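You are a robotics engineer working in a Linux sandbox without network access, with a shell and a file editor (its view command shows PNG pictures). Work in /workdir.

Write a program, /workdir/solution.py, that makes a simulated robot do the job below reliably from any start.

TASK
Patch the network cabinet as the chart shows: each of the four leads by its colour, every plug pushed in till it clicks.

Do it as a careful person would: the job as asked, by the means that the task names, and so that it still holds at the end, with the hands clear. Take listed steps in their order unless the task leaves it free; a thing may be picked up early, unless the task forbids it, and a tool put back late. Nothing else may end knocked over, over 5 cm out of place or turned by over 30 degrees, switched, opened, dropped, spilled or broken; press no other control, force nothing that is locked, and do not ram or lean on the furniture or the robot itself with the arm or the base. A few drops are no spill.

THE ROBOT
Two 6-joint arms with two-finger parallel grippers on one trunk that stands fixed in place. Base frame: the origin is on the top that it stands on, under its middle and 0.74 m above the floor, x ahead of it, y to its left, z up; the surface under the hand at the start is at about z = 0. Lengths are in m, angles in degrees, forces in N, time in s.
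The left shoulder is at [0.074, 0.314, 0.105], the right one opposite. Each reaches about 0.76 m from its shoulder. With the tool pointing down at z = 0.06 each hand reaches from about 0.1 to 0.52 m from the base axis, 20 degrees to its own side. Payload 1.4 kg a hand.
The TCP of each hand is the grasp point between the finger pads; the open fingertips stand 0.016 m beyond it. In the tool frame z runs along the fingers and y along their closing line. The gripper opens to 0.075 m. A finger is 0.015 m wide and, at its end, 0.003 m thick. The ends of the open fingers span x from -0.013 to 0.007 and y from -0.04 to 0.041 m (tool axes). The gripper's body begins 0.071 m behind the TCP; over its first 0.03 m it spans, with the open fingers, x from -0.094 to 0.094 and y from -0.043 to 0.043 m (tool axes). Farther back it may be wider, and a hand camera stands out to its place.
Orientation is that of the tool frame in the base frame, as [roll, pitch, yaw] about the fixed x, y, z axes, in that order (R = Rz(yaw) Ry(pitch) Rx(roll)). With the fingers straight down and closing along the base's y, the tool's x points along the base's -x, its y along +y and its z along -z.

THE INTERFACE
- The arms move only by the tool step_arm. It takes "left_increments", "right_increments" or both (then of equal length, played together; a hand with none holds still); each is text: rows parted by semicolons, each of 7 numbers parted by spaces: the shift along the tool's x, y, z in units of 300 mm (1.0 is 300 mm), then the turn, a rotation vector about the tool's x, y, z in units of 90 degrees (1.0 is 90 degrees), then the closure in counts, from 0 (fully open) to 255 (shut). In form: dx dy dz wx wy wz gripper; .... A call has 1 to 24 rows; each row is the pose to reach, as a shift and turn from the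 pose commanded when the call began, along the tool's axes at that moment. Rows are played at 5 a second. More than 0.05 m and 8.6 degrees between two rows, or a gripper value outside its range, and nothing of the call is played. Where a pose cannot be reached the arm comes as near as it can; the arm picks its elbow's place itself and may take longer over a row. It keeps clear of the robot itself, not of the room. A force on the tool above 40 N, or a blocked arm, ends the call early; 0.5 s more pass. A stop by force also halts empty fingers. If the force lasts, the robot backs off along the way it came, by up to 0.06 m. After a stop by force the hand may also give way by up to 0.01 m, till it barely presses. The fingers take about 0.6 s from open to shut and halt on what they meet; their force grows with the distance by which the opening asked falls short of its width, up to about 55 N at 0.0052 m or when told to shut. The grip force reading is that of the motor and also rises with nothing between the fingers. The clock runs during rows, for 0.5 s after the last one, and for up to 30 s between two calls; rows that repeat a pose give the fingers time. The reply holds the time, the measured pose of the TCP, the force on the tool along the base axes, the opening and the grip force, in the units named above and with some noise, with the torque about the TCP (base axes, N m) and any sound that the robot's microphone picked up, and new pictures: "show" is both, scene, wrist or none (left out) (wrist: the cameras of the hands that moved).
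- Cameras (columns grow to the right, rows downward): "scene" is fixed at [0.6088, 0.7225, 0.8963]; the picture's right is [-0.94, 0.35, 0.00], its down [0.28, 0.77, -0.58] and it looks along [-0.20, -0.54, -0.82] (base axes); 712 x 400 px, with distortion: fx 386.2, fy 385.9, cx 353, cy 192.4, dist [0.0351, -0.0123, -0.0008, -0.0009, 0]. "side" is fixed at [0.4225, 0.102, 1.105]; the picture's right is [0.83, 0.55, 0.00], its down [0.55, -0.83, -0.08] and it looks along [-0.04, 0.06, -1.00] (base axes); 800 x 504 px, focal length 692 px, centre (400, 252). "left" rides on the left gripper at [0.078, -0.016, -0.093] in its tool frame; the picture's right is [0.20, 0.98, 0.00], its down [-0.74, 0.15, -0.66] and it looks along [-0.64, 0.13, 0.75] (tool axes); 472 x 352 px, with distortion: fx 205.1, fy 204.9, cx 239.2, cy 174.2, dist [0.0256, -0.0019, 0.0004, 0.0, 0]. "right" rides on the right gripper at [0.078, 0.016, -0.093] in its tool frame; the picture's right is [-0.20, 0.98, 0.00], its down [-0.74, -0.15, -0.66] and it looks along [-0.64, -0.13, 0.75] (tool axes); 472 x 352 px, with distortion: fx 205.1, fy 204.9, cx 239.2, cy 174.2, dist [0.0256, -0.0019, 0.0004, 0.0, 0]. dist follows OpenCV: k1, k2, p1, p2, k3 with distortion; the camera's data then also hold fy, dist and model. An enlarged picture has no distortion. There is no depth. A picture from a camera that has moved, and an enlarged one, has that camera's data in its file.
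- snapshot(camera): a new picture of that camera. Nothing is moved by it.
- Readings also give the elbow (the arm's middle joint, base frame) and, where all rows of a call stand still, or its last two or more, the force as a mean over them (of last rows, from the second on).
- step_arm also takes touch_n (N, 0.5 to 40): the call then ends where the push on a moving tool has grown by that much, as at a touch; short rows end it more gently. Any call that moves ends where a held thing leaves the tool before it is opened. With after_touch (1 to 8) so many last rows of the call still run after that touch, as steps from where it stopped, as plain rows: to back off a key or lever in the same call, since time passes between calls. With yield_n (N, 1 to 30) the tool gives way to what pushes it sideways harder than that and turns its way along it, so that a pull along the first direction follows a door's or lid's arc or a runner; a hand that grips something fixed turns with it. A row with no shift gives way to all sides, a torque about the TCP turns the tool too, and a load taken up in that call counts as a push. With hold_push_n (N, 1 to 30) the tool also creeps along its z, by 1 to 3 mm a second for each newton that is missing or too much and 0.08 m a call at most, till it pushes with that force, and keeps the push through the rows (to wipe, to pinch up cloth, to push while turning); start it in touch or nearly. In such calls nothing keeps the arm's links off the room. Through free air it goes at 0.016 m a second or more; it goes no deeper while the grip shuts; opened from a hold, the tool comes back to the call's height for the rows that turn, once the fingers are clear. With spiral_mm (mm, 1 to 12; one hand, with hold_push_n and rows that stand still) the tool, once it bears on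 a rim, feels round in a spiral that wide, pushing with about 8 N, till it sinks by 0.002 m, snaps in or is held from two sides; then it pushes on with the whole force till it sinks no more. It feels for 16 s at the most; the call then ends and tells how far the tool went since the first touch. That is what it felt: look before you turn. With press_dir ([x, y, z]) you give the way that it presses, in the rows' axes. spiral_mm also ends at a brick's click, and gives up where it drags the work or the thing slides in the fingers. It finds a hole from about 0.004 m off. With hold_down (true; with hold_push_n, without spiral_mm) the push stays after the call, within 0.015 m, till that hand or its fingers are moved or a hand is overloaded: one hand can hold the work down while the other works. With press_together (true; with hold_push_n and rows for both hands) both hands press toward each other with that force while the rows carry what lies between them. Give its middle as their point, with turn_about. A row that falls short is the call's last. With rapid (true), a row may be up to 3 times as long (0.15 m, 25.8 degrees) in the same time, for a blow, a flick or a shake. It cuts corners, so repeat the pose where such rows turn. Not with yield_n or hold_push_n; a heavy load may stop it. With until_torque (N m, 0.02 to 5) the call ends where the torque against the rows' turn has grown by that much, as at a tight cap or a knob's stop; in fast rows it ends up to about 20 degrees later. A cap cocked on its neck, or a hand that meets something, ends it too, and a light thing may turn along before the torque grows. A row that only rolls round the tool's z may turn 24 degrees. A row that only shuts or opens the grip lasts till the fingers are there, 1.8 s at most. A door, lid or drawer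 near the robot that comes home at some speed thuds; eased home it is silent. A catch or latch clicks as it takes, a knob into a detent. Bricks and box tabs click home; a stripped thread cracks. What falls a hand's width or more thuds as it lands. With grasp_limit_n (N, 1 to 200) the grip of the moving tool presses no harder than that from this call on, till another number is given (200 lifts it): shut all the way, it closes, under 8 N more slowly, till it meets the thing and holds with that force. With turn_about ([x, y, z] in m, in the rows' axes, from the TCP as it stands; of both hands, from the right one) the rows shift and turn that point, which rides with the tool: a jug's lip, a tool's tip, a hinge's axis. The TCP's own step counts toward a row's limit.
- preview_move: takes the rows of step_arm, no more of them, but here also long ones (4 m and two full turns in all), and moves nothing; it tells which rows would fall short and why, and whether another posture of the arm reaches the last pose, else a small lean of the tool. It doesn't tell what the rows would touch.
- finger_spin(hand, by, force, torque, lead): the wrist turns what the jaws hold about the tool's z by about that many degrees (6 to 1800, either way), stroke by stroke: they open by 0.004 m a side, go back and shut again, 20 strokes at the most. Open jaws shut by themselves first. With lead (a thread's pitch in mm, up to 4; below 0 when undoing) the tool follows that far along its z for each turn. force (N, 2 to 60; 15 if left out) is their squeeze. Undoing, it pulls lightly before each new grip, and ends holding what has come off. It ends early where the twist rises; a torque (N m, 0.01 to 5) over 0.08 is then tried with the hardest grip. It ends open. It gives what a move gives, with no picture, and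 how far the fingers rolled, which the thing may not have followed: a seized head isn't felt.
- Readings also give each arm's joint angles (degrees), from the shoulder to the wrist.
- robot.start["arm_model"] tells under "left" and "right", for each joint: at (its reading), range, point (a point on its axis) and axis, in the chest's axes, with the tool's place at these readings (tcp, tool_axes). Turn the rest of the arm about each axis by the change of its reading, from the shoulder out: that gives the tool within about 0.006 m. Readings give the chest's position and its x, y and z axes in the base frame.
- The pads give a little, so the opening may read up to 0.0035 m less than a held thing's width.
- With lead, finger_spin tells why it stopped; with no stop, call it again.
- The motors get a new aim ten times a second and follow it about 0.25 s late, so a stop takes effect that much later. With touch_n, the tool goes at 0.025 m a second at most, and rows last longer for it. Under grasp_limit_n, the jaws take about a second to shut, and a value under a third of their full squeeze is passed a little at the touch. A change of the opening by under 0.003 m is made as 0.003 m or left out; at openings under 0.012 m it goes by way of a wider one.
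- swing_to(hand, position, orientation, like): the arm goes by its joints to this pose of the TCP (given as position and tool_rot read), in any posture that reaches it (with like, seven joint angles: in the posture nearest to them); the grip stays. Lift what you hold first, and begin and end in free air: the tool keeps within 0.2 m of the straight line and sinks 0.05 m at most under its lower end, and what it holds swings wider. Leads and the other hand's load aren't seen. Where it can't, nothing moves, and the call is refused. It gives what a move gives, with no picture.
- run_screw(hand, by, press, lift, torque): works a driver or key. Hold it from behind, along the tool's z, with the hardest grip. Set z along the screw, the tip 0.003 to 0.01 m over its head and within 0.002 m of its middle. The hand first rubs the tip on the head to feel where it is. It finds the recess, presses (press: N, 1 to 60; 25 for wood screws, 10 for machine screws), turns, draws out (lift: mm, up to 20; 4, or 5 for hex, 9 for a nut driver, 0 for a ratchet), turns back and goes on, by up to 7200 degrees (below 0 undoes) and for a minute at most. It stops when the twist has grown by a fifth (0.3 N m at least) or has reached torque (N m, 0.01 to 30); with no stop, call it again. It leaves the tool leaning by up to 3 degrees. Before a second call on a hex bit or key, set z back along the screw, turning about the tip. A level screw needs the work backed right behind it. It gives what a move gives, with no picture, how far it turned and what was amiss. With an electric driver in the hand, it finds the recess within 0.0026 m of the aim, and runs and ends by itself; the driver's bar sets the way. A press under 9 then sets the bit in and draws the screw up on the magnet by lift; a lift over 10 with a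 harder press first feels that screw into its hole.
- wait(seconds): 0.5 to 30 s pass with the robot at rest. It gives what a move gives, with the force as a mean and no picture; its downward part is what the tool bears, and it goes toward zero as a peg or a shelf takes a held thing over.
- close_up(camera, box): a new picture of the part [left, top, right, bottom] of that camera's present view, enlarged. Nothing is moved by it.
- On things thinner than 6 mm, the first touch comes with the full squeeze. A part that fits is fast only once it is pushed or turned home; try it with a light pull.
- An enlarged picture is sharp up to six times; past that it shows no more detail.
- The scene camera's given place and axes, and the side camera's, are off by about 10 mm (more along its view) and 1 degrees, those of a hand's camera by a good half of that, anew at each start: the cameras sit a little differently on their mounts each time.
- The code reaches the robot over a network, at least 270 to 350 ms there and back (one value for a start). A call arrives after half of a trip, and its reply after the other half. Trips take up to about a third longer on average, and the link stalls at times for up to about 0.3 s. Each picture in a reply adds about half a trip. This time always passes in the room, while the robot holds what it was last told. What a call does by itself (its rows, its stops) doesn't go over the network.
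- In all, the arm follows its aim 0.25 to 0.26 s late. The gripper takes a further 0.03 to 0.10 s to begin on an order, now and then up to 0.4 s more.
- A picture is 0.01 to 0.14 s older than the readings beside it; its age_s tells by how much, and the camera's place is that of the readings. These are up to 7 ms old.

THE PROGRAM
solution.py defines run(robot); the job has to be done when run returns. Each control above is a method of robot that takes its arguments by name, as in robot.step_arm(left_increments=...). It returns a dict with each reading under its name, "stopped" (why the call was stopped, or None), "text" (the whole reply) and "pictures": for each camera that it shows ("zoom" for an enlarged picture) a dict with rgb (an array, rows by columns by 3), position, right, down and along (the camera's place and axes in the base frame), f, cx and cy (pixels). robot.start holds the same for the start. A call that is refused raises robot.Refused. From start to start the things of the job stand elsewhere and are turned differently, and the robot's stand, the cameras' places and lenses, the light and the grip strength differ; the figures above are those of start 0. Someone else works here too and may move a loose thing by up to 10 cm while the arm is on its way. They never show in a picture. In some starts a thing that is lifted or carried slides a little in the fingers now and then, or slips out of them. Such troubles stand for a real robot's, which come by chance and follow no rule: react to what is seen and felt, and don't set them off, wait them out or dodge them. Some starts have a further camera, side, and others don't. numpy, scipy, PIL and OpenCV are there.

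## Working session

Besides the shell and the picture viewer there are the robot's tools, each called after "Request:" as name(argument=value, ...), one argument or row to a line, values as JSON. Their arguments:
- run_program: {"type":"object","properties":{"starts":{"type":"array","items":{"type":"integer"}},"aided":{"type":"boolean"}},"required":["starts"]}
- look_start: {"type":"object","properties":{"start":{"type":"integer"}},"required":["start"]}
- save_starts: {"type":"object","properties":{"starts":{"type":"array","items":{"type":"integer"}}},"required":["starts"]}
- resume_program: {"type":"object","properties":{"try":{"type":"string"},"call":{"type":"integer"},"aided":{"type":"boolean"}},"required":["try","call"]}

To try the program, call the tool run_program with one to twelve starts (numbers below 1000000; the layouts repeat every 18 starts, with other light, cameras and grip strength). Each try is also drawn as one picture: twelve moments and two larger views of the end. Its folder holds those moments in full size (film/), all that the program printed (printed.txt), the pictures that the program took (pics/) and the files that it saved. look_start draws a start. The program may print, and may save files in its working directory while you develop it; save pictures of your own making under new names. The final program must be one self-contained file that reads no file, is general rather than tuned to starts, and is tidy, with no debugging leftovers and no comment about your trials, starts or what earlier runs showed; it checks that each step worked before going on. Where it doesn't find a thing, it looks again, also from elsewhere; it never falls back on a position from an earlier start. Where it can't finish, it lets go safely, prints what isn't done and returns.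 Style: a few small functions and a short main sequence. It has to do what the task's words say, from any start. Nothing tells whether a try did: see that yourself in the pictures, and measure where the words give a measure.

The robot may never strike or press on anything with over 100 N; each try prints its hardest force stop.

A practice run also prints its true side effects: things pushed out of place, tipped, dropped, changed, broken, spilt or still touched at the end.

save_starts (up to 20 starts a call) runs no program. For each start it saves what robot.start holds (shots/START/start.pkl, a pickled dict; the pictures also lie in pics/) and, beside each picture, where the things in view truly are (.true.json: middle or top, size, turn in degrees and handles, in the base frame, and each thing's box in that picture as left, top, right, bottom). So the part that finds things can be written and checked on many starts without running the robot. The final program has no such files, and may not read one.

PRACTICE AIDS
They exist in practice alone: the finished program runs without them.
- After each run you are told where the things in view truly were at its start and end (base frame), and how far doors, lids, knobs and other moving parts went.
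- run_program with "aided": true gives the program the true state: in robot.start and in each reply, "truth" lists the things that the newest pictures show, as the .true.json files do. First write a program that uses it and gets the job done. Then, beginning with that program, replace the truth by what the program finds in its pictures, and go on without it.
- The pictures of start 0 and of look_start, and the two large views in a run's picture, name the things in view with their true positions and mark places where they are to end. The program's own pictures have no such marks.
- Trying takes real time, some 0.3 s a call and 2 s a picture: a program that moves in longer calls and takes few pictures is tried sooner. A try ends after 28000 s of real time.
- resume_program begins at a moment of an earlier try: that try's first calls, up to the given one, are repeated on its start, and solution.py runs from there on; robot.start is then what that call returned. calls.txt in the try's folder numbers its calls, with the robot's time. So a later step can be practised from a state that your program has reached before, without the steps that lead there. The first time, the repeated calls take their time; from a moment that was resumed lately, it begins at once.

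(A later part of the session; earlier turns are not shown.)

```bash
cd /workdir && cat src/f_room.py src/g_survey.py src/h_search.py
```

```text
# ------------------------------------------------------------------ moving about

BALLS = np.array([(-25, 0, -10, 10), (-55, 0, -30, 13), (-83, -30, -52, 15), (-83, 30, -52, 15), (-45, -25, -75, 25),
                  (-45, 25, -75, 25), (0, -25, -80, 20), (0, 25, -80, 20), (-35, 0, -120, 45), (50, 0, -100, 18),
                  (88, -12, -100, 18), (88, 12, -100, 18), (-44, 0, -166, 42)], float)  # the hand: centre and radius
CRUISE = 140  # the height at which the empty hand travels
LOW = 50  # a plug is carried as low as it can be from here up, so that the lead does not drag the other plug along


def finger_edges(gap):
    """Points along the outer faces of the two fingers, in the tool's frame."""
    z = np.arange(14., -45, -3)
    rear, out = np.interp(z, (-50, -32, 16), (-90, -51, -5)), gap / 2 + np.interp(z, (-59, -12, 16), (27, 7.5, 3))
    return np.vstack([np.column_stack([6 + part * (rear - 6), sign * out, z]) for part in (0, .33, .67, 1) for sign in (1, -1)])


class Cell:
    """The working arm and what is known of the things around it."""

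    def __init__(self, hand, cabinet):
        self.hand, self.cabinet, self.chart = hand, cabinet, None
        self.plugged, self.last_seen, self.failed = {}, {}, []

    @property
    def front(self):
        """The heading from the cabinet's back to its front."""
        return heading(-self.cabinet.R[:, 1])

    def homeward(self, point):
        """The heading from a point to the shoulder."""
        return heading(SHOULDER[self.hand.side] - point)

    def socket(self, name):
        return self.cabinet(socket_place(name))

    def boxes(self):
        """The things on the table to keep clear of, each as a frame and the limits of a box in it."""
        boxes = [(Pose(), (-45, 45, -45, 45, 0, 60)), (Pose(), (-30, 30, -30, 30, 0, 900))]
        boxes += [(Pose(shoulder), (-40, 40, -40, 40, -105, 30)) for shoulder in SHOULDER.values()]
        walls = (-150, 150, -95, -92), (-150, 150, 92, 95), (-150, -147, -95, 95), (147, 150, -95, 95)
        boxes += [(self.cabinet, (*wall, 0, 25)) for wall in walls] + [(self.cabinet, (*box, 0, FACE)) for box in (SWITCH, PANEL, SUPPLY)]
        boxes += [(self.cabinet @ Pose(socket_place(name)), (-7, 7, -6, 6, 0, 50)) for name in self.plugged]
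        return boxes + ([(self.chart @ BOARD, (-225, 225, 0, 315, -150, 8))] if self.chart else [])

    def room(self, points):
        """How far these points are from the nearest thing on the table."""
        gaps = []
        for frame, limits in self.boxes():
            local = frame.local(points)
            gaps.append(np.linalg.norm(np.maximum(np.maximum(limits[::2] - local, local - limits[1::2]), 0), axis=-1))
        return np.min(gaps, axis=0)

    def clearance(self, path):
        """The least room around the hand, but for its fingertips, and the wrist along a list of joint angles."""
        frames = [forward(self.hand.side, q + self.hand.offsets) for q in path]
        points = self.hand.base([[*tool(BALLS[:, :3]), wrist((-74, 0, 0))] for tool, wrist in frames])
        return (np.minimum(self.room(points), points[..., 2]) - np.r_[BALLS[:, 3], 40]).min()

    def allows(self, pose, room=2):
        return self.hand.margin(pose) > 1.5 and self.clearance([self.hand.joints(pose)]) > room

    def raised(self, pose, height, inward=0):
        """The pose lifted to a height and drawn toward the shoulder, leaning outward as far as the arm needs."""
        out = unit((pose.p - SHOULDER[self.hand.side]) * (1, 1, 0))
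        place = pose.p + max(height - pose.p[2], 0) * Z - inward * out
        for lean in (0, 5, -5, 10, -10, 15, 20, 25, 30, 40, 50):
            lifted = Pose(place, rotation(lean * np.cross(out, Z)) @ pose.R)
            if self.hand.margin(lifted) > 1:
                return lifted
        return None

    def route(self, goal, lowest=CRUISE):
        """Joint angles up, across and down to the goal, with the arm drawn in where the chart is in the way; or None."""
        hand, start = self.hand, self.hand.target
        enough = min(20, self.clearance([hand.q, hand.joints(goal)]) - 1)
        best = (min(0, enough - 1), None)
        for (first, last), height in product(((0, 0), (0, 70), (70, 0), (70, 70), (70, 150), (150, 70), (150, 150), (230, 230)),
                                             range(lowest, CRUISE + 16, 15)):
            stops = start, *(self.raised(pose, height, inward) for pose, inward in ((start, 0), (start, first), (goal, last), (goal, 0))), goal
            stops = [hand.joints(stop) for stop in stops if stop]
            legs = [by_joints(hand.side, a, b, 25) if abs(a - b).max() > .05 else [] for a, b in zip(stops, stops[1:])]
            across = [hand.tool_at(q)(hand.load) for q in sum(legs[1:-1], stops[1:2])]
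            path = sum(legs, []) or stops[-1:]
            room = self.clearance(path)
            if self.room(across).min() > 12 and room > best[0]:
                best = (room, path)
                if room > enough:
                    break
        return best[1]

    def can_go(self, poses, lowest=CRUISE):
        """Whether there is a way to the first of these poses, and the robot can then go through them."""
        way = self.route(poses[0], lowest)
        return bool(way) and self.hand.reaches(way[:-1], poses)

    def travel(self, goal, lowest=CRUISE):
        hand = self.hand
        for _ in range(3):
            way = self.route(goal, lowest)
            if not way:
                raise Trouble('the way is blocked')
            if hand.follow(way)['stopped']:
                raise Trouble('the arm was stopped on its way')
            if hand.pose.apart(goal)[0] < 9:
                return
            hand.aim, lowest = hand.reading, lowest * (hand.pose.apart(goal)[0] > 40)
        raise Trouble('the arm does not get where it is sent')


# ------------------------------------------------------------------ the first look

STUDY = ((0, (0, -70, 150), 0, 10), (0, (-110, -60, 130), -45, 15), (0, (-120, 0, 120), -85, 5), (0, (0, -10, 130), 0, 35),
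         (0, (110, -60, 130), 45, 15), (255, (120, 0, 120), 85, 5), (255, (70, 10, 110), -30, 5), (255, (-70, 10, 110), 30, 5),
         (255, (0, -30, 120), 0, 20), (255, (0, 20, 110), 0, -15))  # poses over the cabinet: closure, place, turn and lean


def go_by_joints(hand, q):
    if hand.follow(by_joints(hand.side, hand.q, np.asarray(q, float)))['stopped']:
        raise Trouble('the arm was stopped on its way')


def lookout(hand, point, lowest=0):
    """Joint angles, with the arm drawn in, at which the camera has a point in the free half of its picture."""
    def miss(q):
        tool = hand.tool_at(q)
        local = (tool @ hand.mount).local(point)
        return abs(local[1] / local[2] + .36) + max(lowest - tool.p[2], 0)

    swivel = np.clip(heading(point - SHOULDER[hand.side]), -140, 140)
    return min((np.array([swivel, -25, elbow, 86, 90, 0]) for elbow in range(64, 116, 2)), key=miss)


def draw_in(hand):
    """Shuts the fingers and lifts the hand from its start to near the shoulder."""
    hand.grip(0)
    swivel = hand.q[0] + np.sign(SHOULDER[hand.side][1]) * 6
    go_by_joints(hand, (swivel, -20, 105, 85, 90, 0))
    go_by_joints(hand, (swivel, -25, 88, 86, 90, 0))


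def sight_cabinet(hand, point):
    """Looks toward a point and then at what seems to be the cabinet; gives its frame, the view and its sockets."""
    go_by_joints(hand, lookout(hand, point))
    score, cabinet = guess_cabinet(hand.look())
    if score > .5:
        go_by_joints(hand, lookout(hand, cabinet.p))
        view = hand.look(cabinet.p + FACE * Z, 1.5)
        cabinet = guess_cabinet(view)[1]
        sockets = match_sockets(view, cabinet, 30)
        if len(sockets) >= 7:
            return cabinet, view, sockets
    return None


def choose_hand(hands):
    """The hand whose arm faces the cabinet, and its sighting of the cabinet. The other arm turns aside."""
    for inward, far in ((15, 300), (-20, 230), (40, 230), (-20, 380), (45, 380)):
        for hand in hands:
            sighting = sight_cabinet(hand, upright(*SHOULDER[hand.side][:2], -inward * np.sign(SHOULDER[hand.side][1]))(far * X))
            if sighting:
                main, other = sorted(hands, key=lambda each: abs(sighting[0].local(SHOULDER[each.side])[0]))
                sighting = sighting if main is hand else sight_cabinet(main, sighting[0].p)
            if sighting:
                go_by_joints(other, (60 * np.sign(SHOULDER[other.side][1]), -25, 88, 86, 90, 0))
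                return main, sighting
    raise Trouble('the cabinet is not to be seen')


def study_chart(cell):
    """Finds the chart and reads it."""
    hand, views, middle = cell.hand, [], cell.cabinet((-50, 280, 110))
    for aside in (0, -90, 90):
        go_by_joints(hand, lookout(hand, middle + cell.cabinet.R @ (aside, 0, 30)))
        views.append(hand.look(middle, 1.4))
        cell.chart, score = find_chart(views, cell.cabinet)
        plan = score > .4 * len(views) and read_chart(views, cell.chart)
        if plan:
            return plan
    raise Trouble('the chart cannot be read')


def measure_arm(cell, sightings):
    """Looks at the sockets and the fingertips from many sides and calibrates the arm by them."""
    hand = cell.hand
    for shift in ((0, 0, 0), (25, -20, 10), (-25, -35, 5)):
        for closure, place, turn, lean in STUDY:
            pose = cell.raised(Pose(cell.cabinet(np.add(place, shift)), tool_axes(cell.front + turn, lean)), 0)
            if pose and cell.allows(pose, 15):
                hand.closure = closure
                cell.travel(pose, place[2])
                view = hand.look()
                sightings.append((view, match_sockets(view, cell.cabinet, 20)))
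        sightings = [each for each in sightings if each[1]]
        cell.cabinet, error = calibrate(hand, cell.cabinet, sightings, fingertips(hand.views))
        if len(sightings) >= 5 and error < 1.2:
            return
    raise Trouble('the arm could not be calibrated')


def survey(robot):
    """Gives the cell and the sockets for each lead."""
    hands = [Hand(robot, side) for side in SHOULDER]
    for hand in hands:
        draw_in(hand)
    hand, (cabinet, view, sockets) = choose_hand(hands)
    cell = Cell(hand, calibrate(hand, cabinet, [(view, sockets)])[0])
    plan = study_chart(cell)
    measure_arm(cell, [(view, sockets)])
    return cell, plan


# ------------------------------------------------------------------ finding a plug

def resting_place(cell, view, pixel):
    """Where a plug lies that is seen at this pixel: on one of the boxes, or else on the table."""
    ray = view.ray(pixel)
    high, low = (view.pose.p + ray * (height - view.pose.p[2]) / min(ray[2], -.01) for height in (FACE + 6, 6))
    return high if any(inside(cell.cabinet.local(high), box) for box in (SWITCH, PANEL, SUPPLY)) else low


def plug_spots(cell, view, colour):
    """Places where the picture has a lone patch of the colour that is as thick as a plug, the likeliest first."""
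    known = [cell.cabinet(socket_place(name) + block(-8, 8, -6, 6, 0, 38 * (name in cell.plugged))) for name in SOCKETS]
    shade = colour_map(view, colour) * ~(view.gripper() | view.covered([*known, (cell.chart @ BOARD)(block(-225, 225, 0, 315, 0, 1))]))
    depth = cv2.distanceTransform((cv2.resize(shade, None, fx=3, fy=3) > .5).astype(np.uint8), cv2.DIST_L2, 5) / 3
    rated, spots = [], []
    for row, column in np.argwhere((depth > 1) & (depth == cv2.dilate(depth, np.ones((9, 9))))):
        point = resting_place(cell, view, (np.array([column, row]) - 1) / 3)
        thickness = 2 * depth[row, column] * view.pose.local(point)[2] / view.f
        if 8.5 < thickness < 24 and np.linalg.norm(point - SHOULDER[view.hand.side]) < 800:
            around = view.sample(shade, point + ring(0, 24)[None] @ view.pose.R[:, [2, 0, 1]].T).mean()
            rated += [(abs(thickness - 15) / 15 + around + inside(cell.cabinet.local(point), TRAY, 15), point)] if around < .45 else []
    for _, point in sorted(rated, key=lambda each: each[0]):
        if all(np.linalg.norm(point - spot) > 24 for spot in spots):
            spots.append(point)
    return spots


def fit_lying(view, colour, spot):
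    """The pose of the plug that lies at about this spot, or None."""
    sights, spread = [sight(view, colour)], (10, 10, 4, 15, 10, 20)

    def best(fits):
        return min(fits, key=lambda fit: (fit[1] + 1) / (fit[2] + 1))

    rough = best(fit_plug(sights, plug_parts(colour), upright(*spot[:2], yaw, spot[2]), spread, (4, 2)) for yaw in range(0, 180, 45))[0]
    plug, wrong, area = best(fit_plug(sights, plug_parts(colour, rolled), upright(*rough.p[:2], heading(rough.R[:, 0]) + flip, spot[2]), spread)
                             for flip in (0, 180) for rolled in (False, True)[:1 + (colour != 'black')])
    return plug if area > 350 and wrong < .04 * area and plug.p[2] > -20 else None


def plugs_in_sight(cell, colour, near=None):
    """The free plugs of a colour that the camera sees from here, one by one; with `near`, the nearest first."""
    hand = cell.hand
    view = hand.look()
    spots = plug_spots(cell, view, colour)
    for spot in (spots if near is None else sorted(spots, key=lambda spot: np.linalg.norm(spot - near)))[:5]:
        plug = fit_lying(hand.look(spot, np.clip(np.linalg.norm(spot - view.pose.p) / 70, 2.4, 6)), colour, spot)
        if plug:
            yield plug


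def viewpoints(cell, near):
    """Poses from which to look for a plug: first with the arm drawn in, then from over the table."""
    shoulder = SHOULDER[cell.hand.side] * (1, 1, 0)
    points = [upright(*shoulder[:2], cell.homeward(cell.cabinet.p) + turn)(-far * X) for turn in (-100, -45, 0, 45, 100) for far in (400, 230)]
    for point in sorted(points, key=lambda point: np.linalg.norm(point - near)):
        yield cell.hand.tool_at(lookout(cell.hand, point, CRUISE))
    points = [cell.cabinet((u, v, 165)) for u in (-340, -220, -80, 80, 220, 340) for v in (-130, 20)]
    for point in sorted(points, key=lambda point: np.linalg.norm(point - near)):
        yield cell.raised(Pose(point, tool_axes(cell.homeward(point), 10)), 0)


def find_plugs(cell, colour, near):
    """The free plugs of a lead, looked for first around a point."""
    wanted = 2 - list(cell.plugged.values()).count(colour)
    for pose in viewpoints(cell, near):
        if pose and cell.allows(pose, 15):
            cell.travel(pose)
            plugs = list(islice(plugs_in_sight(cell, colour), wanted))
            if plugs:
                return plugs
    raise Trouble('no free %s plug is to be seen' % colour)
```

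```bash
cd /workdir && cat src/e_plug.py src/i_handle.py
```

```text
# ------------------------------------------------------------------ seeing a plug
# A plug's frame is at the middle of its body, with x toward the nose and y across its width.

def ring(x, radius):
    return np.array([(x, radius * np.cos(a), radius * np.sin(a)) for a in np.radians(np.arange(0, 360, 30))])


def plug_parts(colour, rolled=False):
    """Corners of a plug's body, of the sleeve behind it and of its nose."""
    half = np.array([14, 6 if colour == 'black' else 7, 6])
    body = np.vstack([block(-1, 1, -1, 1, -1, 1) * (half - .8 + .8 * axis) for axis in (X, Y, Z)])
    nose = np.vstack([block(14, 25.5, -6, 6, -4, 4), block(27, 27, -6, 6, -2.5, 2.5)])
    parts = body, np.vstack([ring(-14, 4), ring(-24, 2.8)]), np.vstack([ring(14, 2.75), ring(24, 2.75)]) if colour == 'black' else nose
    return [part[:, [0, 2, 1]] if rolled else part for part in parts]


def outside(corners, pixels):
    """How far the pixels lie outside the convex outline of the corners; below 0 they are inside."""
    hull = corners[cv2.convexHull(corners.astype(np.float32), returnPoints=False).ravel()]
    normals = (np.roll(hull, -1, axis=0) - hull)[:, ::-1] * (1, -1)
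    normals /= np.linalg.norm(normals, axis=1, keepdims=True) + 1e-9
    return (pixels @ normals.T - (hull * normals).sum(axis=1)).max(axis=1)


class Patch:
    """The pixels of a view around a plug, with how much each is of the lead's colour."""

    def __init__(self, view, shade, hidden, parts, plug, blur):
        self.view, self.parts = view, parts
        scale = view.f / max(view.pose.local(plug.p)[2], 50)
        self.blur = max(blur * scale, .7)
        step = max(int(self.blur), 1)
        corners = view.project(plug(np.vstack(parts)))
        low, high = (np.clip(edge, 0, view.size).astype(int) for edge in (corners.min(0) - 12 * scale, corners.max(0) + 12 * scale))
        pixels = np.mgrid[low[0]:high[0]:step, low[1]:high[1]:step].reshape(2, -1).T
        body, sleeve = (outside(view.project(plug(part)), pixels) for part in parts[:2])
        cable = outside(view.project(plug(np.vstack([ring(-23, 3), ring(-45, 12)]))), pixels)
        keep = (np.minimum(body, sleeve) < 2 * scale + 2 * self.blur) & (cable > self.blur) & ~hidden[pixels[:, 1], pixels[:, 0]]
        self.pixels = pixels[keep]
        seen, free = (cv2.GaussianBlur(each.astype(np.float32), (0, 0), self.blur) for each in (shade * ~hidden, ~hidden))
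        self.shade = (seen / (free + 1e-6))[self.pixels[:, 1], self.pixels[:, 0]]
        self.area = (step / scale) ** 2

    def misfit(self, plug):
        """For each pixel, by how much its colour differs from that of a plug at this pose; weighted by its area."""
        body, sleeve, nose = (.5 - .5 * np.tanh(.85 * outside(self.view.project(plug(part)), self.pixels) / self.blur)
                              for part in self.parts)
        in_front = np.clip(plug.local(self.view.pose.p)[0] - 14, 0, 1)
        return (np.maximum(body, sleeve) * (1 - in_front * nose) - self.shade) * self.area ** .5


def fit_plug(sights, parts, plug, spread, blurs=(4, 2, 1, .4), also=lambda plug: []):
    """Fits a plug's pose to (view, colour map, hidden mask) triples; `spread` is how unsure its shifts and turns are.

    Gives the pose, the area that the colour does not match, and the area seen.
    """
    x, spread = np.zeros(6), np.asarray(spread, float)

    def moved(x):
        return plug @ Pose(x[:3] * spread[:3], rotation(x[3:] * spread[3:]))

    for blur in blurs:
        patches = [Patch(*sight, parts, moved(x), blur) for sight in sights]
        x = least_squares(lambda x: np.concatenate([*(patch.misfit(moved(x)) for patch in patches), .5 * x, also(moved(x))]),
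                          x, ftol=1e-3, max_nfev=15).x
    return (moved(x), sum((patch.misfit(moved(x)) ** 2).sum() for patch in patches),
            sum(len(patch.pixels) * patch.area for patch in patches))


def sight(view, colour):
    """The view, its colour map, and the mask of where a plug is hidden or cannot be told from the fingers."""
    light = cv2.blur(balanced(view).max(axis=2), (3, 3))
    return view, colour_map(view, colour), view.gripper(False) | view.gripper() & (light < .45) | (light < .17) & (colour != 'black')


def edge_strength(view, shades, point, across):
    """How sharp a step the picture has at the line from point - across to point + across."""
    line = view.project(np.linspace(point - across, point + across, 24))
    normal = unit(line[-1] - line[0])[::-1] * (1, -1) * view.f / 550
    pixels = (line + np.array([-3, -1, 1, 3])[:, None, None] * normal).astype(np.float32)
    a, b, c, d = cv2.remap(shades, pixels[..., 0], pixels[..., 1], cv2.INTER_LINEAR).mean(axis=1)
    return max(np.linalg.norm(c - b) - min(np.linalg.norm(b - a), np.linalg.norm(d - c)), 0)


def tilted_to_edges(view, plug, parts, span):
    """The plug's pose, turned about its upper front edge until its upper rear edge and its nose's end fit the picture."""
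    body, _, nose = parts
    up = np.sign(plug.local(view.pose.p)[2])
    top, end = up * (body[:, 2].max() - .3), nose[nose[:, 2] > nose[:, 2].max() - .01].max(axis=0)
    edges = ((-13.7, 0, top), body[:, 1].max() - 2), (end * (1, 0, up), max(end[1] - 1, 1))
    hinge, shades = Pose((13.7, 0, top)), np.log(view.rgb.astype(np.float32) + 15)
    poses = [plug @ hinge @ Pose(R=rotation(turn * Y)) @ hinge.inverse() for turn in np.arange(-span, span + .1, .5)]
    strengths = np.array([[edge_strength(view, shades, pose(point), half * pose.R[:, 1]) for point, half in edges] for pose in poses])
    return poses[cv2.GaussianBlur(np.tanh(strengths / .5) @ [[1], [.7]], (1, 0), 0, sigmaY=3).argmax()]


def droop(pose):
    """The angle of a plug in the tool's frame, from the fingers' direction toward the camera's side."""
    return heading(pose.R[[2, 0], 0])


def fit_held(view, colour, parts):
    """The pose in the tool's frame of the plug between the fingers, or None."""
    sights, spread = [sight(view, colour)], np.array([6, .5, 6, .7, 15, .7])
    starts = [view.tool @ Pose(PINCH, rotation((angle - 90) * Y)) @ Pose(7 * X) for angle in (20, 50, 85)]
    plug, wrong, area = min((fit_plug(sights, parts, start, spread) for start in starts), key=lambda fit: fit[1] / (fit[2] + 1))
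    if area < 100 or wrong > .04 * area:
        return None
    rough = view.tool.inverse() @ plug
    if droop(rough) > 65:
        return rough
    for span in (22, 6):
        plug = fit_plug(sights, parts, tilted_to_edges(view, plug, parts, span), spread * (1, 1, 1, 1, .01, 1), (.6, .3))[0]
    fine = view.tool.inverse() @ plug
    return fine if droop(fine) < 44 or droop(rough) < 40 else rough


# ------------------------------------------------------------------ taking a plug

LIGHT, FIRM = 4, 50  # grips: a plug can turn in the light one
OPEN = 28  # the fingers' gap around a plug


def pinching(point, axes):
    """The tool's pose with its pinch at a point."""
    return Pose(point - axes @ PINCH, axes)


class Grasp:
    """A way to take a lying plug. It is cheap with the camera over the nose, the hand about upright and room to spare."""

    def __init__(self, reverse, skew, lean, aside, along, gap, room):
        self.turn, self.lean, self.aside, self.along, self.gap, self.room = reverse + skew, lean, aside, along, gap, room
        self.awkward = reverse or along > 0 or lean > 15  # it only serves to lay the plug anew
        self.cost = (35 * bool(self.awkward) + abs(lean) / 2 + max(lean, 0) / 2 + abs(aside) + max(along, 0) / 2 + abs(skew) / 2.5
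                     + (OPEN - gap) * (.6 + abs(skew) / 10) + 10 * (3 - room))

    def pose(self, plug):
        facing = heading(plug.R[:, 0]) + self.turn
        return pinching(plug(self.along * X), rotation(self.aside * upright(0, 0, facing).R[:, 0]) @ tool_axes(facing, self.lean))


GRASPS = sorted((Grasp(*each) for each in product((0, 180), (0, -14, 14, -28, 28), (0, -10, 6, -22, 14, 26, 38),
                                                   (0, -8, 8, -17, 17), (-6, 8), (OPEN, 21), (3, .5))), key=lambda grasp: grasp.cost)


def best_grasp(cell, plug):
    """The cheapest grasp that has room, that the arm can get to and that has not failed twice; or None."""
    refused = []
    for grasp in GRASPS:
        pose = grasp.pose(plug)
        if (len(refused) < 25 and all(pose.apart(each)[1] > 15 for each in refused)
                and sum(np.less(pose.apart(each), (7, 11)).all() for each in cell.failed) < 2
                and cell.room(pose(finger_edges(grasp.gap))).min() > grasp.room and cell.allows(pose, -5) and cell.allows(pose + 25 * Z)):
            if cell.can_go([pose + 25 * Z, pose], LOW):
                return grasp
            refused.append(pose)
    return None


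def approach(cell, colour, plug, grasp):
    """Brings the open fingers over a plug. Gives the plug's pose as seen from there, and the grasp."""
    hand = cell.hand
    for _ in range(5):
        pose, hand.closure = grasp.pose(plug), closure_for(grasp.gap)
        hover = pose + 35 * Z if cell.allows(pose + 35 * Z) else pose + 25 * Z
        cell.travel(hover, CRUISE if hand.pose.apart(hover)[0] > 40 else 0)
        plug = next(plugs_in_sight(cell, colour, plug.p), None)
        if not plug:
            raise Trouble('the plug is no longer where it was')
        cell.last_seen[colour] = plug.p
        grasp = best_grasp(cell, plug)
        if not grasp:
            raise Trouble('the plug cannot be reached')
        if np.less(grasp.pose(plug).apart(pose), (9, 20)).all():
            return plug, grasp
    raise Trouble('the plug does not stay where it is seen')


def take(cell, plug, grasp):
    """Sets the fingers down around a plug, grips it and lifts it."""
    hand, pose = cell.hand, grasp.pose(plug)
    cell.failed.append(pose)
    hand.closure = closure_for(grasp.gap)
    hand.line(pose + 25 * Z)
    hand.line(pose + 14 * Z)
    hand.settle(pose + 14 * Z, 1.2, 3)
    hand.line(hand.target + (-19 * Z), 5, touch_n=8)
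    hand.ease()
    if hand.pose.p[2] > pose.p[2] + 7:
        raise Trouble('the fingers do not get down to the plug')
    hand.grip(0, FIRM)
    hand.line(hand.target + 20 * Z, 10)
    if not 9 < hand.gap < 19:
        raise Trouble('the fingers have missed the plug')
    hand.load = np.array([*FINGERTIPS, *pose.local(plug([33 * X, -24 * X]))])
    cell.failed.pop()


def let_go(hand):
    hand.grip(OPEN)
    hand.load = FINGERTIPS
    hand.line(hand.target @ Pose(-35 * Z), 10)


def lay_down(cell, colour, axes, nose, height=8):
    """Lays the held plug beside the cabinet where it is easy to take. At the tool's `axes` its nose has the heading `nose`."""
    hand, last = cell.hand, cell.last_seen[colour]
    anchors = [cell.socket(name) for name, each in cell.plugged.items() if each == colour]
    places = [cell.cabinet((u, v, height)) for u in range(-300, 301, 20) for v in range(-240, 91, 30)]
    places = [place for place in places if np.linalg.norm(place - last) > 25 and not inside(cell.cabinet.local(place), TRAY, 55)]
    options = [(np.linalg.norm(place - last) + .5 * abs(turn) + sum(3 * max(np.linalg.norm(place - each) - 200, 0) for each in anchors), turn, place)
               for place in places for turn in range(-180, 180, 15) if abs(wrap(nose + turn - cell.homeward(place))) < 70]
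    for _, turn, place in sorted(options, key=lambda option: option[0]):
        goal, again = pinching(place, rotation(turn * Z) @ axes), pinching(place, tool_axes(nose + turn, 0))
        if (hand.margin(again + 35 * Z) > 15 and cell.allows(again, 15) and cell.allows(goal, -5) and cell.allows(goal + 25 * Z)
                and cell.room(place) > 45 and cell.can_go([goal + 20 * Z, goal, again], LOW - 15)):
            cell.travel(goal + 20 * Z, LOW - 15)
            hand.line(goal, 5, touch_n=8)
            cell.last_seen[colour] = place
            break
    let_go(hand)


class Held:
    """The plug between the fingers: its pose in the tool's frame, as last seen."""

    def __init__(self, cell, colour):
        self.cell, self.hand, self.colour = cell, cell.hand, colour
        self.rolled = colour != 'black' and self.hand.gap < 12.3  # gripped by its broad faces
        self.parts = plug_parts(colour, self.rolled)
        self.measure()

    def measure(self):
        hand = self.hand
        self.pose = 9 < hand.gap < 15.5 and fit_held(hand.look(hand.pose((0, 0, 18)), 3.2), self.colour, self.parts)
        if not self.pose:
            raise Trouble('the plug does not sit well in the fingers')
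        self.tip, self.angle = self.pose(self.parts[2][:, 0].max() * X), droop(self.pose)
        hand.load = np.array([*FINGERTIPS, self.tip, self.pose(-24 * X)])

    def tip_at(self, point, facing, tilt=0):
        """The tool's pose that has the plug's tip at a point and its nose `tilt` from straight down."""
        axes = tool_axes(facing, self.angle - tilt)
        return Pose(point - axes @ self.tip, axes)


def fetch(cell, colour, name):
    """Finds a free plug of the lead and takes it. One that lies awkwardly is first laid anew."""
    for _ in range(4):
        plugs = find_plugs(cell, colour, cell.last_seen.get(colour, cell.cabinet(socket_place(name) * (9, 0, 0))))
        choices = [(plug, best_grasp(cell, plug)) for plug in plugs]
        choices = sorted((each for each in choices if each[1]), key=lambda each: each[1].cost + np.linalg.norm(each[0].p - cell.cabinet.p) / 4)
        if not choices:
            raise Trouble('the plug cannot be reached')
        plug, grasp = approach(cell, colour, *choices[0])
        take(cell, plug, grasp)
        if not grasp.awkward:
            return Held(cell, colour)
        lay_down(cell, colour, grasp.pose(plug).R, heading(plug.R[:, 0]) + (grasp.turn + 90) % 180 - 90)
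    raise Trouble('the plug keeps lying awkwardly')
```

```bash
cd /workdir && cat src/j_plug_in.py src/y_main.py; cat dev/mk.sh dev/hook.py dev/watch.py dev/restore.py dev/x5.py
```

```text
# ------------------------------------------------------------------ plugging in

NOSE_DOWN = 27  # the largest angle between the fingers and a plug at which it can be pushed in
PULL = 18  # how far the hand aims beyond the switch's back, since the wrist gives way


def turning_path(cell, held, u):
    """Poses that dip the plug's tip behind the switch, draw the plug against it until it hangs, and raise the hand over it."""
    back, tilt = cell.cabinet.R[:, 1], max(min(47 - 4 * held.rolled, held.angle - 12), held.angle - 48)
    start = held.tip_at(cell.cabinet((u, SWITCH[3] + 5 + held.rolled, 0)), cell.front, tilt)
    start += (FACE + 11 - start(PINCH)[2]) * Z
    drawn = cell.cabinet((u, SWITCH[3] + 6 - PULL, FACE + 11))
    end = pinching(drawn, tool_axes(cell.front, 12))
    return [start + 12 * back + 26 * Z, start, pinching(drawn, start.toward(end, .3).R), end, end + (PULL + 7) * back,
            end + (PULL + 9) * back + 38 * Z]


def loosen(hand):
    """Eases the grip until a plug can turn in it."""
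    for _ in range(3):
        hand.grip(0, LIGHT)
        if hand.squeeze < 10:
            return
        hand.grip(0, FIRM)


def turn_nose_down(cell, held):
    """Turns the plug between the fingers until it points nearly along them."""
    hand, wish = cell.hand, 90 * np.sign(cell.cabinet.local(cell.last_seen[held.colour])[0])
    spots = sorted(range(-110, 111, 10), key=lambda u: abs(u - wish) - 6 * min([30] + [abs(u - SOCKETS[each][0]) for each in cell.plugged]))
    for attempt in range(5):
        if held.angle < NOSE_DOWN + 3 * attempt:
            return
        paths = (turning_path(cell, held, u) for u in spots)
        path = next((path for path in paths if all(cell.allows(pose, -3) for pose in path) and cell.can_go(path, LOW)), None)
        if not path or attempt == 4:
            break
        cell.travel(path[0], LOW)
        hand.settle(path[0], 1.5)
        loosen(hand)
        path = [pose + (hand.target.p - hand.pose.p) for pose in path]
        hand.trace(sum((straight(a, b, 4, 4) for a, b in zip([hand.target] + path[1:], path[1:])), []))
        hand.grip(0, FIRM)
        held.measure()
    raise Trouble('the plug cannot be turned nose down')


def view_of_sockets(cell):
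    """A picture whose pose is corrected by the free sockets that it shows."""
    view = cell.hand.look()
    free = [each for each in SOCKETS if each not in cell.plugged and view.shows(cell.socket(each), 10)]
    sockets = {each: find_socket(view, cell.cabinet, each, 6) for each in free}
    sockets = {each: pixel for each, pixel in sockets.items() if pixel is not None}
    if sockets:
        correct(view, cell.cabinet, sockets)
    return view


def locate_socket(cell, name):
    """Where the hand has to think the socket, by what its camera sees from here."""
    return cell.hand.pose(view_of_sockets(cell).tool.local(cell.socket(name)))


def feel_tip(cell, held):
    """Sets the plug's tip down on the box under it. The camera, which is unsure of its distance, then has it on a known plane."""
    hand = cell.hand
    hand.line(hand.target + (FACE - 6 - hand.pose(held.tip)[2]) * Z, 4)
    view = view_of_sockets(cell)
    ray = view.tool(held.tip) - view.pose.p
    held.tip = view.tool.local(view.pose.p + ray * np.clip((FACE - view.pose.p[2]) / ray[2], .94, 1.06))
    hand.line(hand.target + 14 * Z, 7)


def press(hand, force, **options):
    """Pushes straight down and tells whether something has clicked."""
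    reply = hand.follow([hand.q] * 10, hold_push_n=force, press_dir=[float(part) for part in hand.aim.R.T @ -Z], **options)
    if not reply['stopped']:
        hand.aim = hand.reading + -max(hand.force[2], 0) / STIFFNESS * Z
        hand.ease()
    return hand.clicked


def insert(cell, held, name, attempt):
    """Lines the upright plug up over its socket and pushes it in. Tells whether it has clicked."""
    hand, socket = cell.hand, cell.socket(name)
    side = 90 * np.sign(SOCKETS[name][0]) * (-1) ** attempt
    turns = (side, -side) if held.rolled else (0, side / 3, -side / 3, side / 1.5, -side / 1.5) if name in ROUND else (0,)
    for turn in turns:
        over, home = (held.tip_at(socket + height * Z, cell.front + turn) for height in (15, -12))
        if cell.allows(over, -8) and cell.allows(home, -8) and cell.can_go([over, home], LOW):
            break
    else:
        raise Trouble('the socket is out of reach')
    cell.travel(over + -12 * upright(0, 0, cell.front + turn).R[:, 0], LOW)
    feel_tip(cell, held)
    hand.settle(held.tip_at(socket + 12 * Z, cell.front + turn), 2)
    socket = locate_socket(cell, name)
    hand.settle(held.tip_at(socket + 4 * Z, cell.front + turn), .7)
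    hand.clicked = False
    hand.line(hand.target + (-9 * Z), 3, touch_n=5)
    if press(hand, 28, spiral_mm=5) or hand.pose(held.tip)[2] < socket[2] - 5 and press(hand, 30):
        return True
    hand.line(hand.target + (socket[2] + 18 - hand.pose(held.tip)[2]) * Z, 5)
    return False


# ------------------------------------------------------------------ the job

ORDER = ('green', 'red', 'yellow', 'black')


def free_hand(cell, colour):
    """Lays down what the fingers hold and lifts the hand clear."""
    hand = cell.hand
    try:
        hand.line(hand.target + 15 * Z, 8)
        if hand.closure == 255 and hand.gap > 8:
            return lay_down(cell, colour, tool_axes(0, -20), 0, 26)
    except Trouble as trouble:
        print('while laying the plug down: %s' % trouble)
    let_go(hand)


def connect(cell, colour, name):
    """Puts a free plug of the lead into a socket."""
    try:
        held = fetch(cell, colour, name)
        for attempt in range(3):
            turn_nose_down(cell, held)
            if insert(cell, held, name, attempt):
                cell.plugged[name] = colour
                return let_go(cell.hand)
            held.measure()
        raise Trouble('the plug does not click in')
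    except Trouble as trouble:
        print('%s plug for %s: %s' % (colour, name, trouble))
        free_hand(cell, colour)


def run(robot):
    cell, plan = survey(robot)
    for colour in ORDER:
        for name in plan[colour]:
            for _ in range(3):
                if name not in cell.plugged:
                    connect(cell, colour, name)
    cell.travel(cell.hand.tool_at(lookout(cell.hand, cell.cabinet.p, CRUISE)))
    print('not done:', [name for names in plan.values() for name in names if name not in cell.plugged])
#!/bin/bash
cd /workdir; cat src/[a-y]_*.py "$@" > solution.py
# ---- development hooks
import pickle, time
np.set_printoptions(suppress=True, precision=1, linewidth=250)
LOG = []
class Spy:
    def __init__(s, robot):
        s.r = robot; s.start = robot.start; s.Refused = robot.Refused; s.n = 0; s.last = robot.start; s.f = open('log.pkl', 'wb')
        pickle.dump(('start', {}, robot.start), s.f)
    def __getattr__(s, name):
        def call(**kw):
            o = getattr(s.r, name)(**kw); s.n += 1; s.last = o
            pickle.dump((name, kw, o), s.f); s.f.flush()
            return o
        return call
import traceback
def guarded(main):
    def run(robot):
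        try: main(Spy(robot))
        except Exception: print(''.join(traceback.format_exc().splitlines(True)[-5:])[-500:])
    return run
# ---- logs the truth beside the program's beliefs (aided runs); never feeds it back
NOTES = open('notes.txt', 'w'); W = {}
def note(*a):
    NOTES.write(' '.join([str(W['spy'].n)] + [str(x) for x in a]) + '\n'); NOTES.flush()
def fixed_shot(at=None, zoom=1, cam=None):
    r = W['spy']; pics = r.start['pictures']; cam = cam or ('side' if 'side' in pics else 'scene'); c = pics[cam]
    if at is None: return r.snapshot(camera=cam)
    size = np.array(c['rgb'].shape[1::-1]); l = camera_pose(c).local(at); m = np.array([c['cx'], c['cy']]) + c['f'] * l[:2] / l[2]
    k = np.clip(m - size / zoom / 2, 0, size - size / zoom)
    return r.close_up(camera=cam, box=[float(v) for v in (*k, *k + size / zoom)])
def true_near(point, colour):
    """the true plug nearest to a point, in the cabinet's frame"""
    cell = W['cell']; ts = [t for t in W.get('truth') or [] if t['name'] == colour + ' plug']
    if not ts: return None
    t = min(ts, key=lambda t: np.linalg.norm(W['T'].local(np.array(t['centre']) * 1e3) - cell.cabinet.local(point)))
    return W['T'].local(np.array(t['centre']) * 1e3).round().astype(int), t['tilt'], int(wrap(t['yaw'] - 90 - heading(-W['T'].R[:, 1])))
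def watch(name, after, owner=None):
    space = owner.__dict__ if owner else globals(); f = space[name]
    def g(*a, **k):
        out = f(*a, **k); after(out, *a, **k); return out
    setattr(owner, name, g) if owner else space.__setitem__(name, g)
def _survey(out, robot):
    W['cell'] = out[0]; t = [t for t in robot.start.get('truth') or [] if t['name'] == 'network cabinet']
    W['T'] = upright(t[0]['centre'][0] * 1e3, t[0]['centre'][1] * 1e3, t[0]['yaw']) if t else None
    h = out[0].hand; c = out[0]; pickle.dump((h.offsets, h.mount.p, h.mount.R, c.cabinet.p, c.cabinet.R, h.base.p, h.base.R), open('cal.pkl', 'wb'))
    pickle.dump((h.side, c.chart.p, c.chart.R, out[1]), open('cell.pkl', 'wb'))
    note('survey', h.side, 'PLAN WRONG' * (out[1] != {'yellow': ('LINE IN', 'UPLINK'), 'green': ('BEDROOM', '1'), 'red': ('WALL PAD', '2'), 'black': ('DC OUT', 'POWER')}))
watch('survey', _survey)
def _look(out, hand, *a, **k): W['truth'] = W['spy'].last.get('truth')
watch('look', _look, Hand)
def said(p): c = W['cell']; return '%s az %d' % (c.cabinet.local(p.p).round().astype(int), wrap(heading(p.R[:, 0]) - c.front))
watch('approach', lambda o, cell, colour, *a: note(' grasp', said(o[0]), 'cost %d' % o[1].cost, *([o[1].turn, o[1].lean, o[1].aside, o[1].along, o[1].gap] if o[1].cost else []), '| true', true_near(o[0].p, colour)))
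watch('lay_down', lambda o, cell, colour, *a: note(' laid', cell.cabinet.local(cell.last_seen[colour]).round()))
def _measure(o, held):
    h = held.hand; W['held'] = held; t = true_near(h.pose(held.pose.p), held.colour)
    lean = np.degrees(np.arcsin(-unit(h.pose.R[:, 0] * (1, 1, 0)) @ h.pose.R[:, 2]))
    note('  held', held.pose.p, '%.0f' % held.angle, 'R' * held.rolled, *(('| %.0f%+d' % (lean, t[1]), 'err', (W['cell'].cabinet.local(h.pose(held.pose(1.5 * X))) - t[0]).round()) if t else ()))
watch('measure', _measure, Held)
def _locate(o, cell, name): W['socket'] = o
watch('locate_socket', _locate)
_feel = feel_tip
def feel_tip(cell, held):
    old = held.tip; _feel(cell, held); note('  felt', '%.1f' % ((held.tip - old) @ unit(old - cell.hand.mount.p)))
_press0 = press
def press(hand, force, **k):
    W['before'] = W['cell'].cabinet.R.T @ (hand.pose(W['held'].tip) - W['socket']); return _press0(hand, force, **k)
def _press(o, hand, force, *a, **k):
    r = W['spy'].last; c = W['cell']
    note('  press', W['before'], c.cabinet.R.T @ (hand.pose(W['held'].tip) - W['socket']), 'SNAP' * hand.clicked)
watch('press', _press)
_connect = connect
def connect(cell, colour, name):
    note(colour, name); _connect(cell, colour, name); note('=>', 'IN' if name in cell.plugged else 'failed', 't=%d' % W['spy'].last.get('time', 0))
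    if name in cell.plugged and SOCKETS[name][1] < 0: W['shot'] = True
_find = find_plugs
def find_plugs(cell, *a):
    o = _find(cell, *a); fixed_shot(cell.cabinet.p, 1.4); return o
def print(*a): note('!!', *a)
_run = run
def run(robot):
    W['spy'] = Spy(robot)
    try: _run(W['spy'])
    except Exception: note('CRASH', ''.join(traceback.format_exc().splitlines(True)[-7:])[-700:])
def restore(robot, run, upto, plugged=None):
    """the cell as it was at a call of an earlier run"""
    import types
    with open(f'/workdir/runs/{run}/log.pkl', 'rb') as f: L = [pickle.load(f) for _ in range(upto + 1)]
    side, cp2, cR2, plan = pickle.load(open(f'/workdir/runs/{run}/cell.pkl', 'rb'))
    h = Hand(types.SimpleNamespace(start=L[0][2]), side); h.robot = robot
    for n, k, o in L[1:]:
        if side + '_position' in o: h.read(o)
        if side + '_increments' in k and n == 'step_arm':
            r = np.array(k[side + '_increments'].split(';')[-1].split(), float); h.closure = int(r[6]); h.aim = h.aim @ Pose(r[:3] * 300, rotation(r[3:6] * 90))
            if o['stopped'] or 'out of reach' in o['text'] and h.reading.apart(h.aim)[0] > 4: h.aim = h.reading
            elif 'hold_push_n' in k: h.aim = h.reading + -max(h.force[2], 0) / STIFFNESS * Z
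    h.offsets, mp, mR, cp, cR, bp, bR = pickle.load(open(f'/workdir/runs/{run}/cal.pkl', 'rb')); h.mount = Pose(mp, mR); h.base = Pose(bp, bR)
    cell = Cell(h, Pose(cp, cR)); cell.chart = Pose(cp2, cR2); cell.plugged = dict(plugged or {})
    robot.start = L[0][2]; _survey((cell, plan), robot)
    return cell, plan
def _run(robot):
    cell, plan = restore(robot, '025_start5', 55); h = cell.hand; cell.last_seen['green'] = cell.cabinet((-296, -147, 4))
    held = Held(cell, 'green'); turn_nose_down(cell, held)
    if insert(cell, held, 'BEDROOM', 0):
        cell.plugged['BEDROOM'] = 'green'; let_go(h)
        for c, n in (('green', '1'), ('yellow', 'LINE IN'), ('yellow', 'UPLINK')): connect(cell, c, n)
```

```bash
cd /workdir && cat src/c_cabinet.py; cat tmp/nt.sh tmp/pv.py tmp/t29.py dev/off.py; ls runs | tail -20
```

```text
# ------------------------------------------------------------------ seeing the cabinet

FACE = 42  # height of the boxes' tops
TRAY, SWITCH, PANEL, SUPPLY = (-150, 150, -95, 95), (-120, 120, -78, -14), (-137, 53, 18, 82), (66, 138, 18, 82)
SOCKETS = {'UPLINK': (-90, -40), '1': (-35, -40), '2': (20, -40), 'POWER': (85, -40), 'LINE IN': (-112, 45),
           'LIVING': (-66, 45), 'BEDROOM': (-20, 45), 'WALL PAD': (26, 45), 'DC OUT': (100, 45)}
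ROUND = ('POWER', 'DC OUT')


def socket_place(name):
    return np.array([*SOCKETS[name], FACE], float)


def balanced(view):
    """The picture with the table's grey brought to (1, 1, 1)."""
    rgb = view.rgb.astype(np.float32)
    light = rgb.min(axis=2)
    grey = (light > .6 * np.percentile(light, 90)) & (light > .75 * rgb.max(axis=2))
    return rgb / (np.median(rgb[grey], axis=0) if grey.any() else 200)


def blueness(rgb):
    red, green, blue = np.moveaxis(rgb, -1, 0)
    return np.clip(np.minimum(blue - red, 2 * (blue - green)) / (blue + red + .1) / .25 - .2, 0, 1)


def inside(points, box, margin=0):
    x, y = points[..., 0], points[..., 1]
    return (x > box[0] - margin) & (x < box[1] + margin) & (y > box[2] - margin) & (y < box[3] + margin)


def guess_cabinet(view):
    """Where the pattern of the three boxes fits the picture best, as (score, the cabinet's frame)."""
    step, rgb = 5, balanced(view)
    points = grid(Pose((*SHOULDER[view.hand.side][:2] + (250, 0), FACE)), 400, 450, step)
    blue = view.sample(blueness(rgb), points)
    dark = view.sample(np.clip(1.6 - 2 * rgb.max(axis=2), 0, 1) * (1 - blueness(rgb)), points)
    white = view.sample(np.clip(4 * rgb.min(axis=2) - 2.6, 0, 1), points)
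    best = (0, None)
    for yaw in range(-180, 0, 4):
        spots = upright(0, 0, yaw).local(grid(Pose(), 180, 180, step))
        switch, panel, supply = (inside(spots, box).astype(np.float32) for box in (SWITCH, PANEL, SUPPLY))
        around = inside(spots, (-150, 150, -125, 100)) & ~inside(spots, (-125, 125, -100, -10))
        score = (cv2.filter2D(blue, -1, (switch - 1.5 * around).astype(np.float32)) + .3 * cv2.filter2D(white, -1, panel)
                 + .3 * cv2.filter2D(dark, -1, supply)) / switch.sum()
        row, column = np.unravel_index(score.argmax(), score.shape)
        if score.max() > best[0]:
            best = (score.max(), upright(*points[row, column, :2], yaw))
    return best


def socket_contrast(view, points, step, is_round):
    """For each of a grid's points: how much darker a socket there is than its rim, in the mean and on its worst side."""
    grey = view.sample(np.log(view.rgb.mean(axis=2, dtype=np.float32) + 20), points)
    x, y, _ = np.moveaxis(grid(Pose(), 9, 7, step), -1, 0)
    across = abs(x) - abs(y) - (0 if is_round else 2)
    out = np.hypot(x, y) - 3.1 if is_round else np.maximum(abs(x) - 6.5, abs(y) - 4.5)
    edge = out * np.exp(-.5 * (out / max(.6, step)) ** 2)
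    sides = []
    for part in ((across > 0) & (x > 0), (across > 0) & (x < 0), (across <= 0) & (y > 0), (across <= 0) & (y < 0)):
        rim, hole = np.maximum(edge * part, 0), np.maximum(-edge * part, 0)
        sides.append(cv2.filter2D(grey, -1, (rim / rim.sum() - hole / hole.sum()).astype(np.float32)))
    seen = cv2.erode(view.shows(points).astype(np.uint8), np.ones(x.shape, np.uint8))
    return np.mean(sides, axis=0) * seen, np.min(sides, axis=0) * seen


def peak(score):
    """Row and column of a map's highest point, between the samples."""
    row, column = np.unravel_index(score[1:-1, 1:-1].argmax(), np.subtract(score.shape, 2))
    lines = score[row:row + 3, column + 1], score[row + 1, column:column + 3]
    return np.array([row, column]) + 1 + [np.clip((a - c) / min(2 * (a - 2 * b + c), -1e-9), -1, 1) for a, b, c in lines]


def find_socket(view, cabinet, name, radius, shift=(0, 0, 0)):
    """The pixel of a socket's middle, looked for within `radius` of where it should be, or None."""
    step = .25
    frame = Pose(cabinet(socket_place(name) + shift), cabinet.R)
    points = grid(frame, radius + 9, radius + 9, step)
    mean, worst = socket_contrast(view, points, step, name in ROUND)
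    near = np.linalg.norm(points - frame.p, axis=-1) < radius
    spot = peak(np.where(near, mean + worst, 0))
    row, column = np.round(spot).astype(int)
    if worst[row, column] < max(.04, .35 * mean[row, column]) or not near[row - 1:row + 2, column - 1:column + 2].all():
        return None
    spot = peak(mean[row - 3:row + 4, column - 3:column + 4]) + (row - 3, column - 3)
    return view.project(points[0, 0] + step * frame.R[:, :2] @ spot[::-1])


def find_sockets(view, cabinet, search):
    """Pixels of the sockets by name; the whole pattern may lie up to `search` from where it should."""
    points = grid(cabinet @ Pose(FACE * Z), 150 + search, 80 + search, 1)
    maps = [np.clip(socket_contrast(view, points, 1, kind)[1], 0, .25) for kind in (False, True)]
    maps = [cv2.GaussianBlur(cv2.dilate(each, np.ones((5, 5), np.uint8)), (0, 0), 1.5) for each in maps]
    places, best = np.array([socket_place(name) - FACE * Z for name in SOCKETS]), (-1, None)
    for yaw in np.linspace(-.25, .25, 9) * search:
        for scale in 1 + np.linspace(-.003, .003, 7) * search:
            for squeeze in 1 + np.linspace(-.003, .003, 3) * search:
                moved = np.round(places * (scale, scale * squeeze, 0) @ rotation(yaw * Z).T).astype(int)
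                total = sum(maps[name in ROUND][80 + v:81 + v + 2 * search, 150 + u:151 + u + 2 * search]
                            for name, (u, v, _) in zip(SOCKETS, moved))
                if total.max() > best[0]:
                    row, column = np.unravel_index(total.argmax(), total.shape)
                    best = (total.max(), moved + (column - search, row - search, 0) - places)
    found = {name: find_socket(view, cabinet, name, 5, shift) for name, shift in zip(SOCKETS, best[1])}
    return {name: pixel for name, pixel in found.items() if pixel is not None}


def socket_errors(view, cabinet, sockets, pose):
    places = cabinet([socket_place(name) for name in sockets])
    return (view.project(places, pose) - list(sockets.values())).ravel()


def agreeing(view, cabinet, sockets):
    """Those of the found sockets that fit one pose of the camera, and the cabinet's frame as they show it."""
    while len(sockets) >= 5:
        def misfit(x):
            return np.r_[socket_errors(view, cabinet, sockets, view.pose @ Pose(x[:3], rotation(x[3:]))), x / np.repeat([60, 10], 3)]
        fit = least_squares(misfit, np.zeros(6))
        errors = np.linalg.norm(fit.fun[:-6].reshape(-1, 2), axis=1)
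        if errors.max() < .5 + view.f / 1000:
            return sockets, view.pose @ (view.pose @ Pose(fit.x[:3], rotation(fit.x[3:]))).inverse() @ cabinet
        sockets = {name: pixel for (name, pixel), error in zip(sockets.items(), errors) if error < errors.max()}
    return {}, None


def match_sockets(view, cabinet, search):
    """The pixels of five or more sockets by name, or nothing."""
    for radius in (search, 4):
        sockets, cabinet = agreeing(view, cabinet, find_sockets(view, cabinet, radius)) if cabinet else ({}, None)
    return sockets
#!/bin/bash
# nt.sh run [from [to]] : compact notes
awk -v a=${2:-0} -v b=${3:-99999} '$1+0>=a && $1+0<=b' /workdir/runs/$1/notes.txt | sed -E 's/array\(//; s/\]\), /] /; s/,//g; s/ +/ /g; s/\[ /[/g; s/it sank and be//; s/\. / /g; s/\.\]/]/g; s/ plug for [A-Z0-9 ]+:/:/; s/[()]//g' | cut -c1-150
"""pv.py run cols width call... : the pictures of these calls (nearest earlier call with a picture)"""
import sys;sys.path[:0]=['/workdir/dev','/workdir/tmp']
from logs import calls;from mont import mont;import cv2,numpy as np
ims=[];cache={}
run=sys.argv[1]
for a in sys.argv[4:]:
    if a.startswith('0') and '_' in a: run=a;continue
    L=cache.setdefault(run,None) or calls(run);cache[run]=L
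    fixed=a.endswith('f');i=int(a.rstrip('f'))
    while not(isinstance(L[i][2],dict) and L[i][2].get('pictures') and (L[i][1].get('camera') in('side','scene'))==fixed): i-=1
    im=np.ascontiguousarray(list(L[i][2]['pictures'].values())[0]['rgb'][...,::-1]);cv2.putText(im,str(i),(3,18),0,.7,(255,0,255),2);ims.append(im)
mont(ims,'/workdir/tmp/m.png',int(sys.argv[2]),int(sys.argv[3]))
exec(open('/workdir/dev/off.py').read())
# zoomed pictures of lying plugs in a range of calls
ims=[]
for spec in sys.argv[2:]:
    run,a,b,n=spec.split(':');L,h,V,cab,T=calibrated(run)
    vs=[v for v in V if int(a)<=v.index<=int(b) and v.f>400 and v.gap>18]
    for v in vs[::max(1,len(vs)//int(n))][:int(n)]:
        im=np.ascontiguousarray(v.rgb[...,::-1]);cv2.putText(im,str(v.index),(3,28),0,1,(255,0,255),2);ims.append(im)
mont(ims,'/workdir/tmp/m.png',int(sys.argv[1]),280)
"""offline helpers"""
import sys,glob,pickle,importlib,types,numpy as np,cv2
sys.path[:0]=['/workdir/dev','/workdir/tmp']
from logs import calls
from mont import mont
exec(''.join(open(f).read() for f in sorted(glob.glob('/workdir/src/[a-y]_*.py'))))
np.set_printoptions(suppress=True,precision=1,linewidth=220)
def replay(run):
    """hands and the list of (call index, side, view)"""
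    L=calls(run);r=types.SimpleNamespace(start=L[0][2]);H={s:Hand(r,s) for s in('left','right')};V=[]
    for i,(n,k,o) in enumerate(L):
        if 'left_position' in o:
            for h in H.values(): h.read(o)
        for name,p in o.get('pictures',{}).items():
            side=k.get('camera') if name=='zoom' else name
            if side in H: v=View(H[side],p);v.index=i;v.truth=o.get('truth');V.append(v)
    return L,H,V
def true_pose(L,name):
    t=[t for t in L[0][2]['truth'] if t['name']==name][0]
    return upright(t['centre'][0]*1e3,t['centre'][1]*1e3,t['yaw'])
def runs(n): return sorted([r.split('/')[-1] for r in glob.glob(f'/workdir/runs/{n}_*')],key=lambda r:int(r.split('start')[1]))
def calibrated(run):
    """replays a run and calibrates as the program did"""
    L,H,V=replay(run);T=true_pose(L,'network cabinet')
    side=min(SHOULDER,key=lambda s:abs(T.local(SHOULDER[s])[0]));h=H[side];V=[v for v in V if v.hand is h]
    import os
    f=f'/workdir/runs/{run}/cal.pkl'
    if os.path.exists(f): h.offsets,mp,mR,cp,cR,*b=pickle.load(open(f,'rb'));h.mount=Pose(mp,mR);cab=Pose(cp,cR);h.base=Pose(*b)
    else:
        stop=min([v.index for v in V if 5<v.gap<70]+[1e9]);vs=[v for v in V if v.index<stop]
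        for z in [v for v in vs if v.f>250]:
            c=guess_cabinet(z)[1];s=match_sockets(z,c,30)
            if len(s)>=7: break
        cab=calibrate(h,c,[(z,s)])[0];S=[(z,s)]
        for v in vs: v.place()
        S+=[(v,match_sockets(v,cab,20)) for v in vs if v.f<250 and v.index>z.index];S=[s for s in S if s[1]]
        cab,e=calibrate(h,cab,S,fingertips([v for v in vs if v.f<250]))
        pickle.dump((h.offsets,h.mount.p,h.mount.R,cab.p,cab.R),open(f,'wb'))
    for v in V: v.play=np.zeros(6);v.place()
    return L,h,V,cab,T
def draw(v,parts,plug,k=2):
    im=cv2.resize(v.rgb,None,fx=k,fy=k,interpolation=cv2.INTER_CUBIC)[...,::-1].copy()
    for p in parts: cv2.polylines(im,[cv2.convexHull(((v.project(plug(p))+.5)*k*8).astype(np.int32))],True,(255,0,255),1,cv2.LINE_AA,3)
    return im
def droop_(held): return heading(held.R[[2,0],0])
016_start2
017_start2
018_start2
019_start2
020_start1
020_start13
020_start2
020_start5
021_start13
022_start1
023_start1
024_start13
024_start2
024_start5
025_start1
025_start13
025_start2
025_start5
026_start2
027_start5
```

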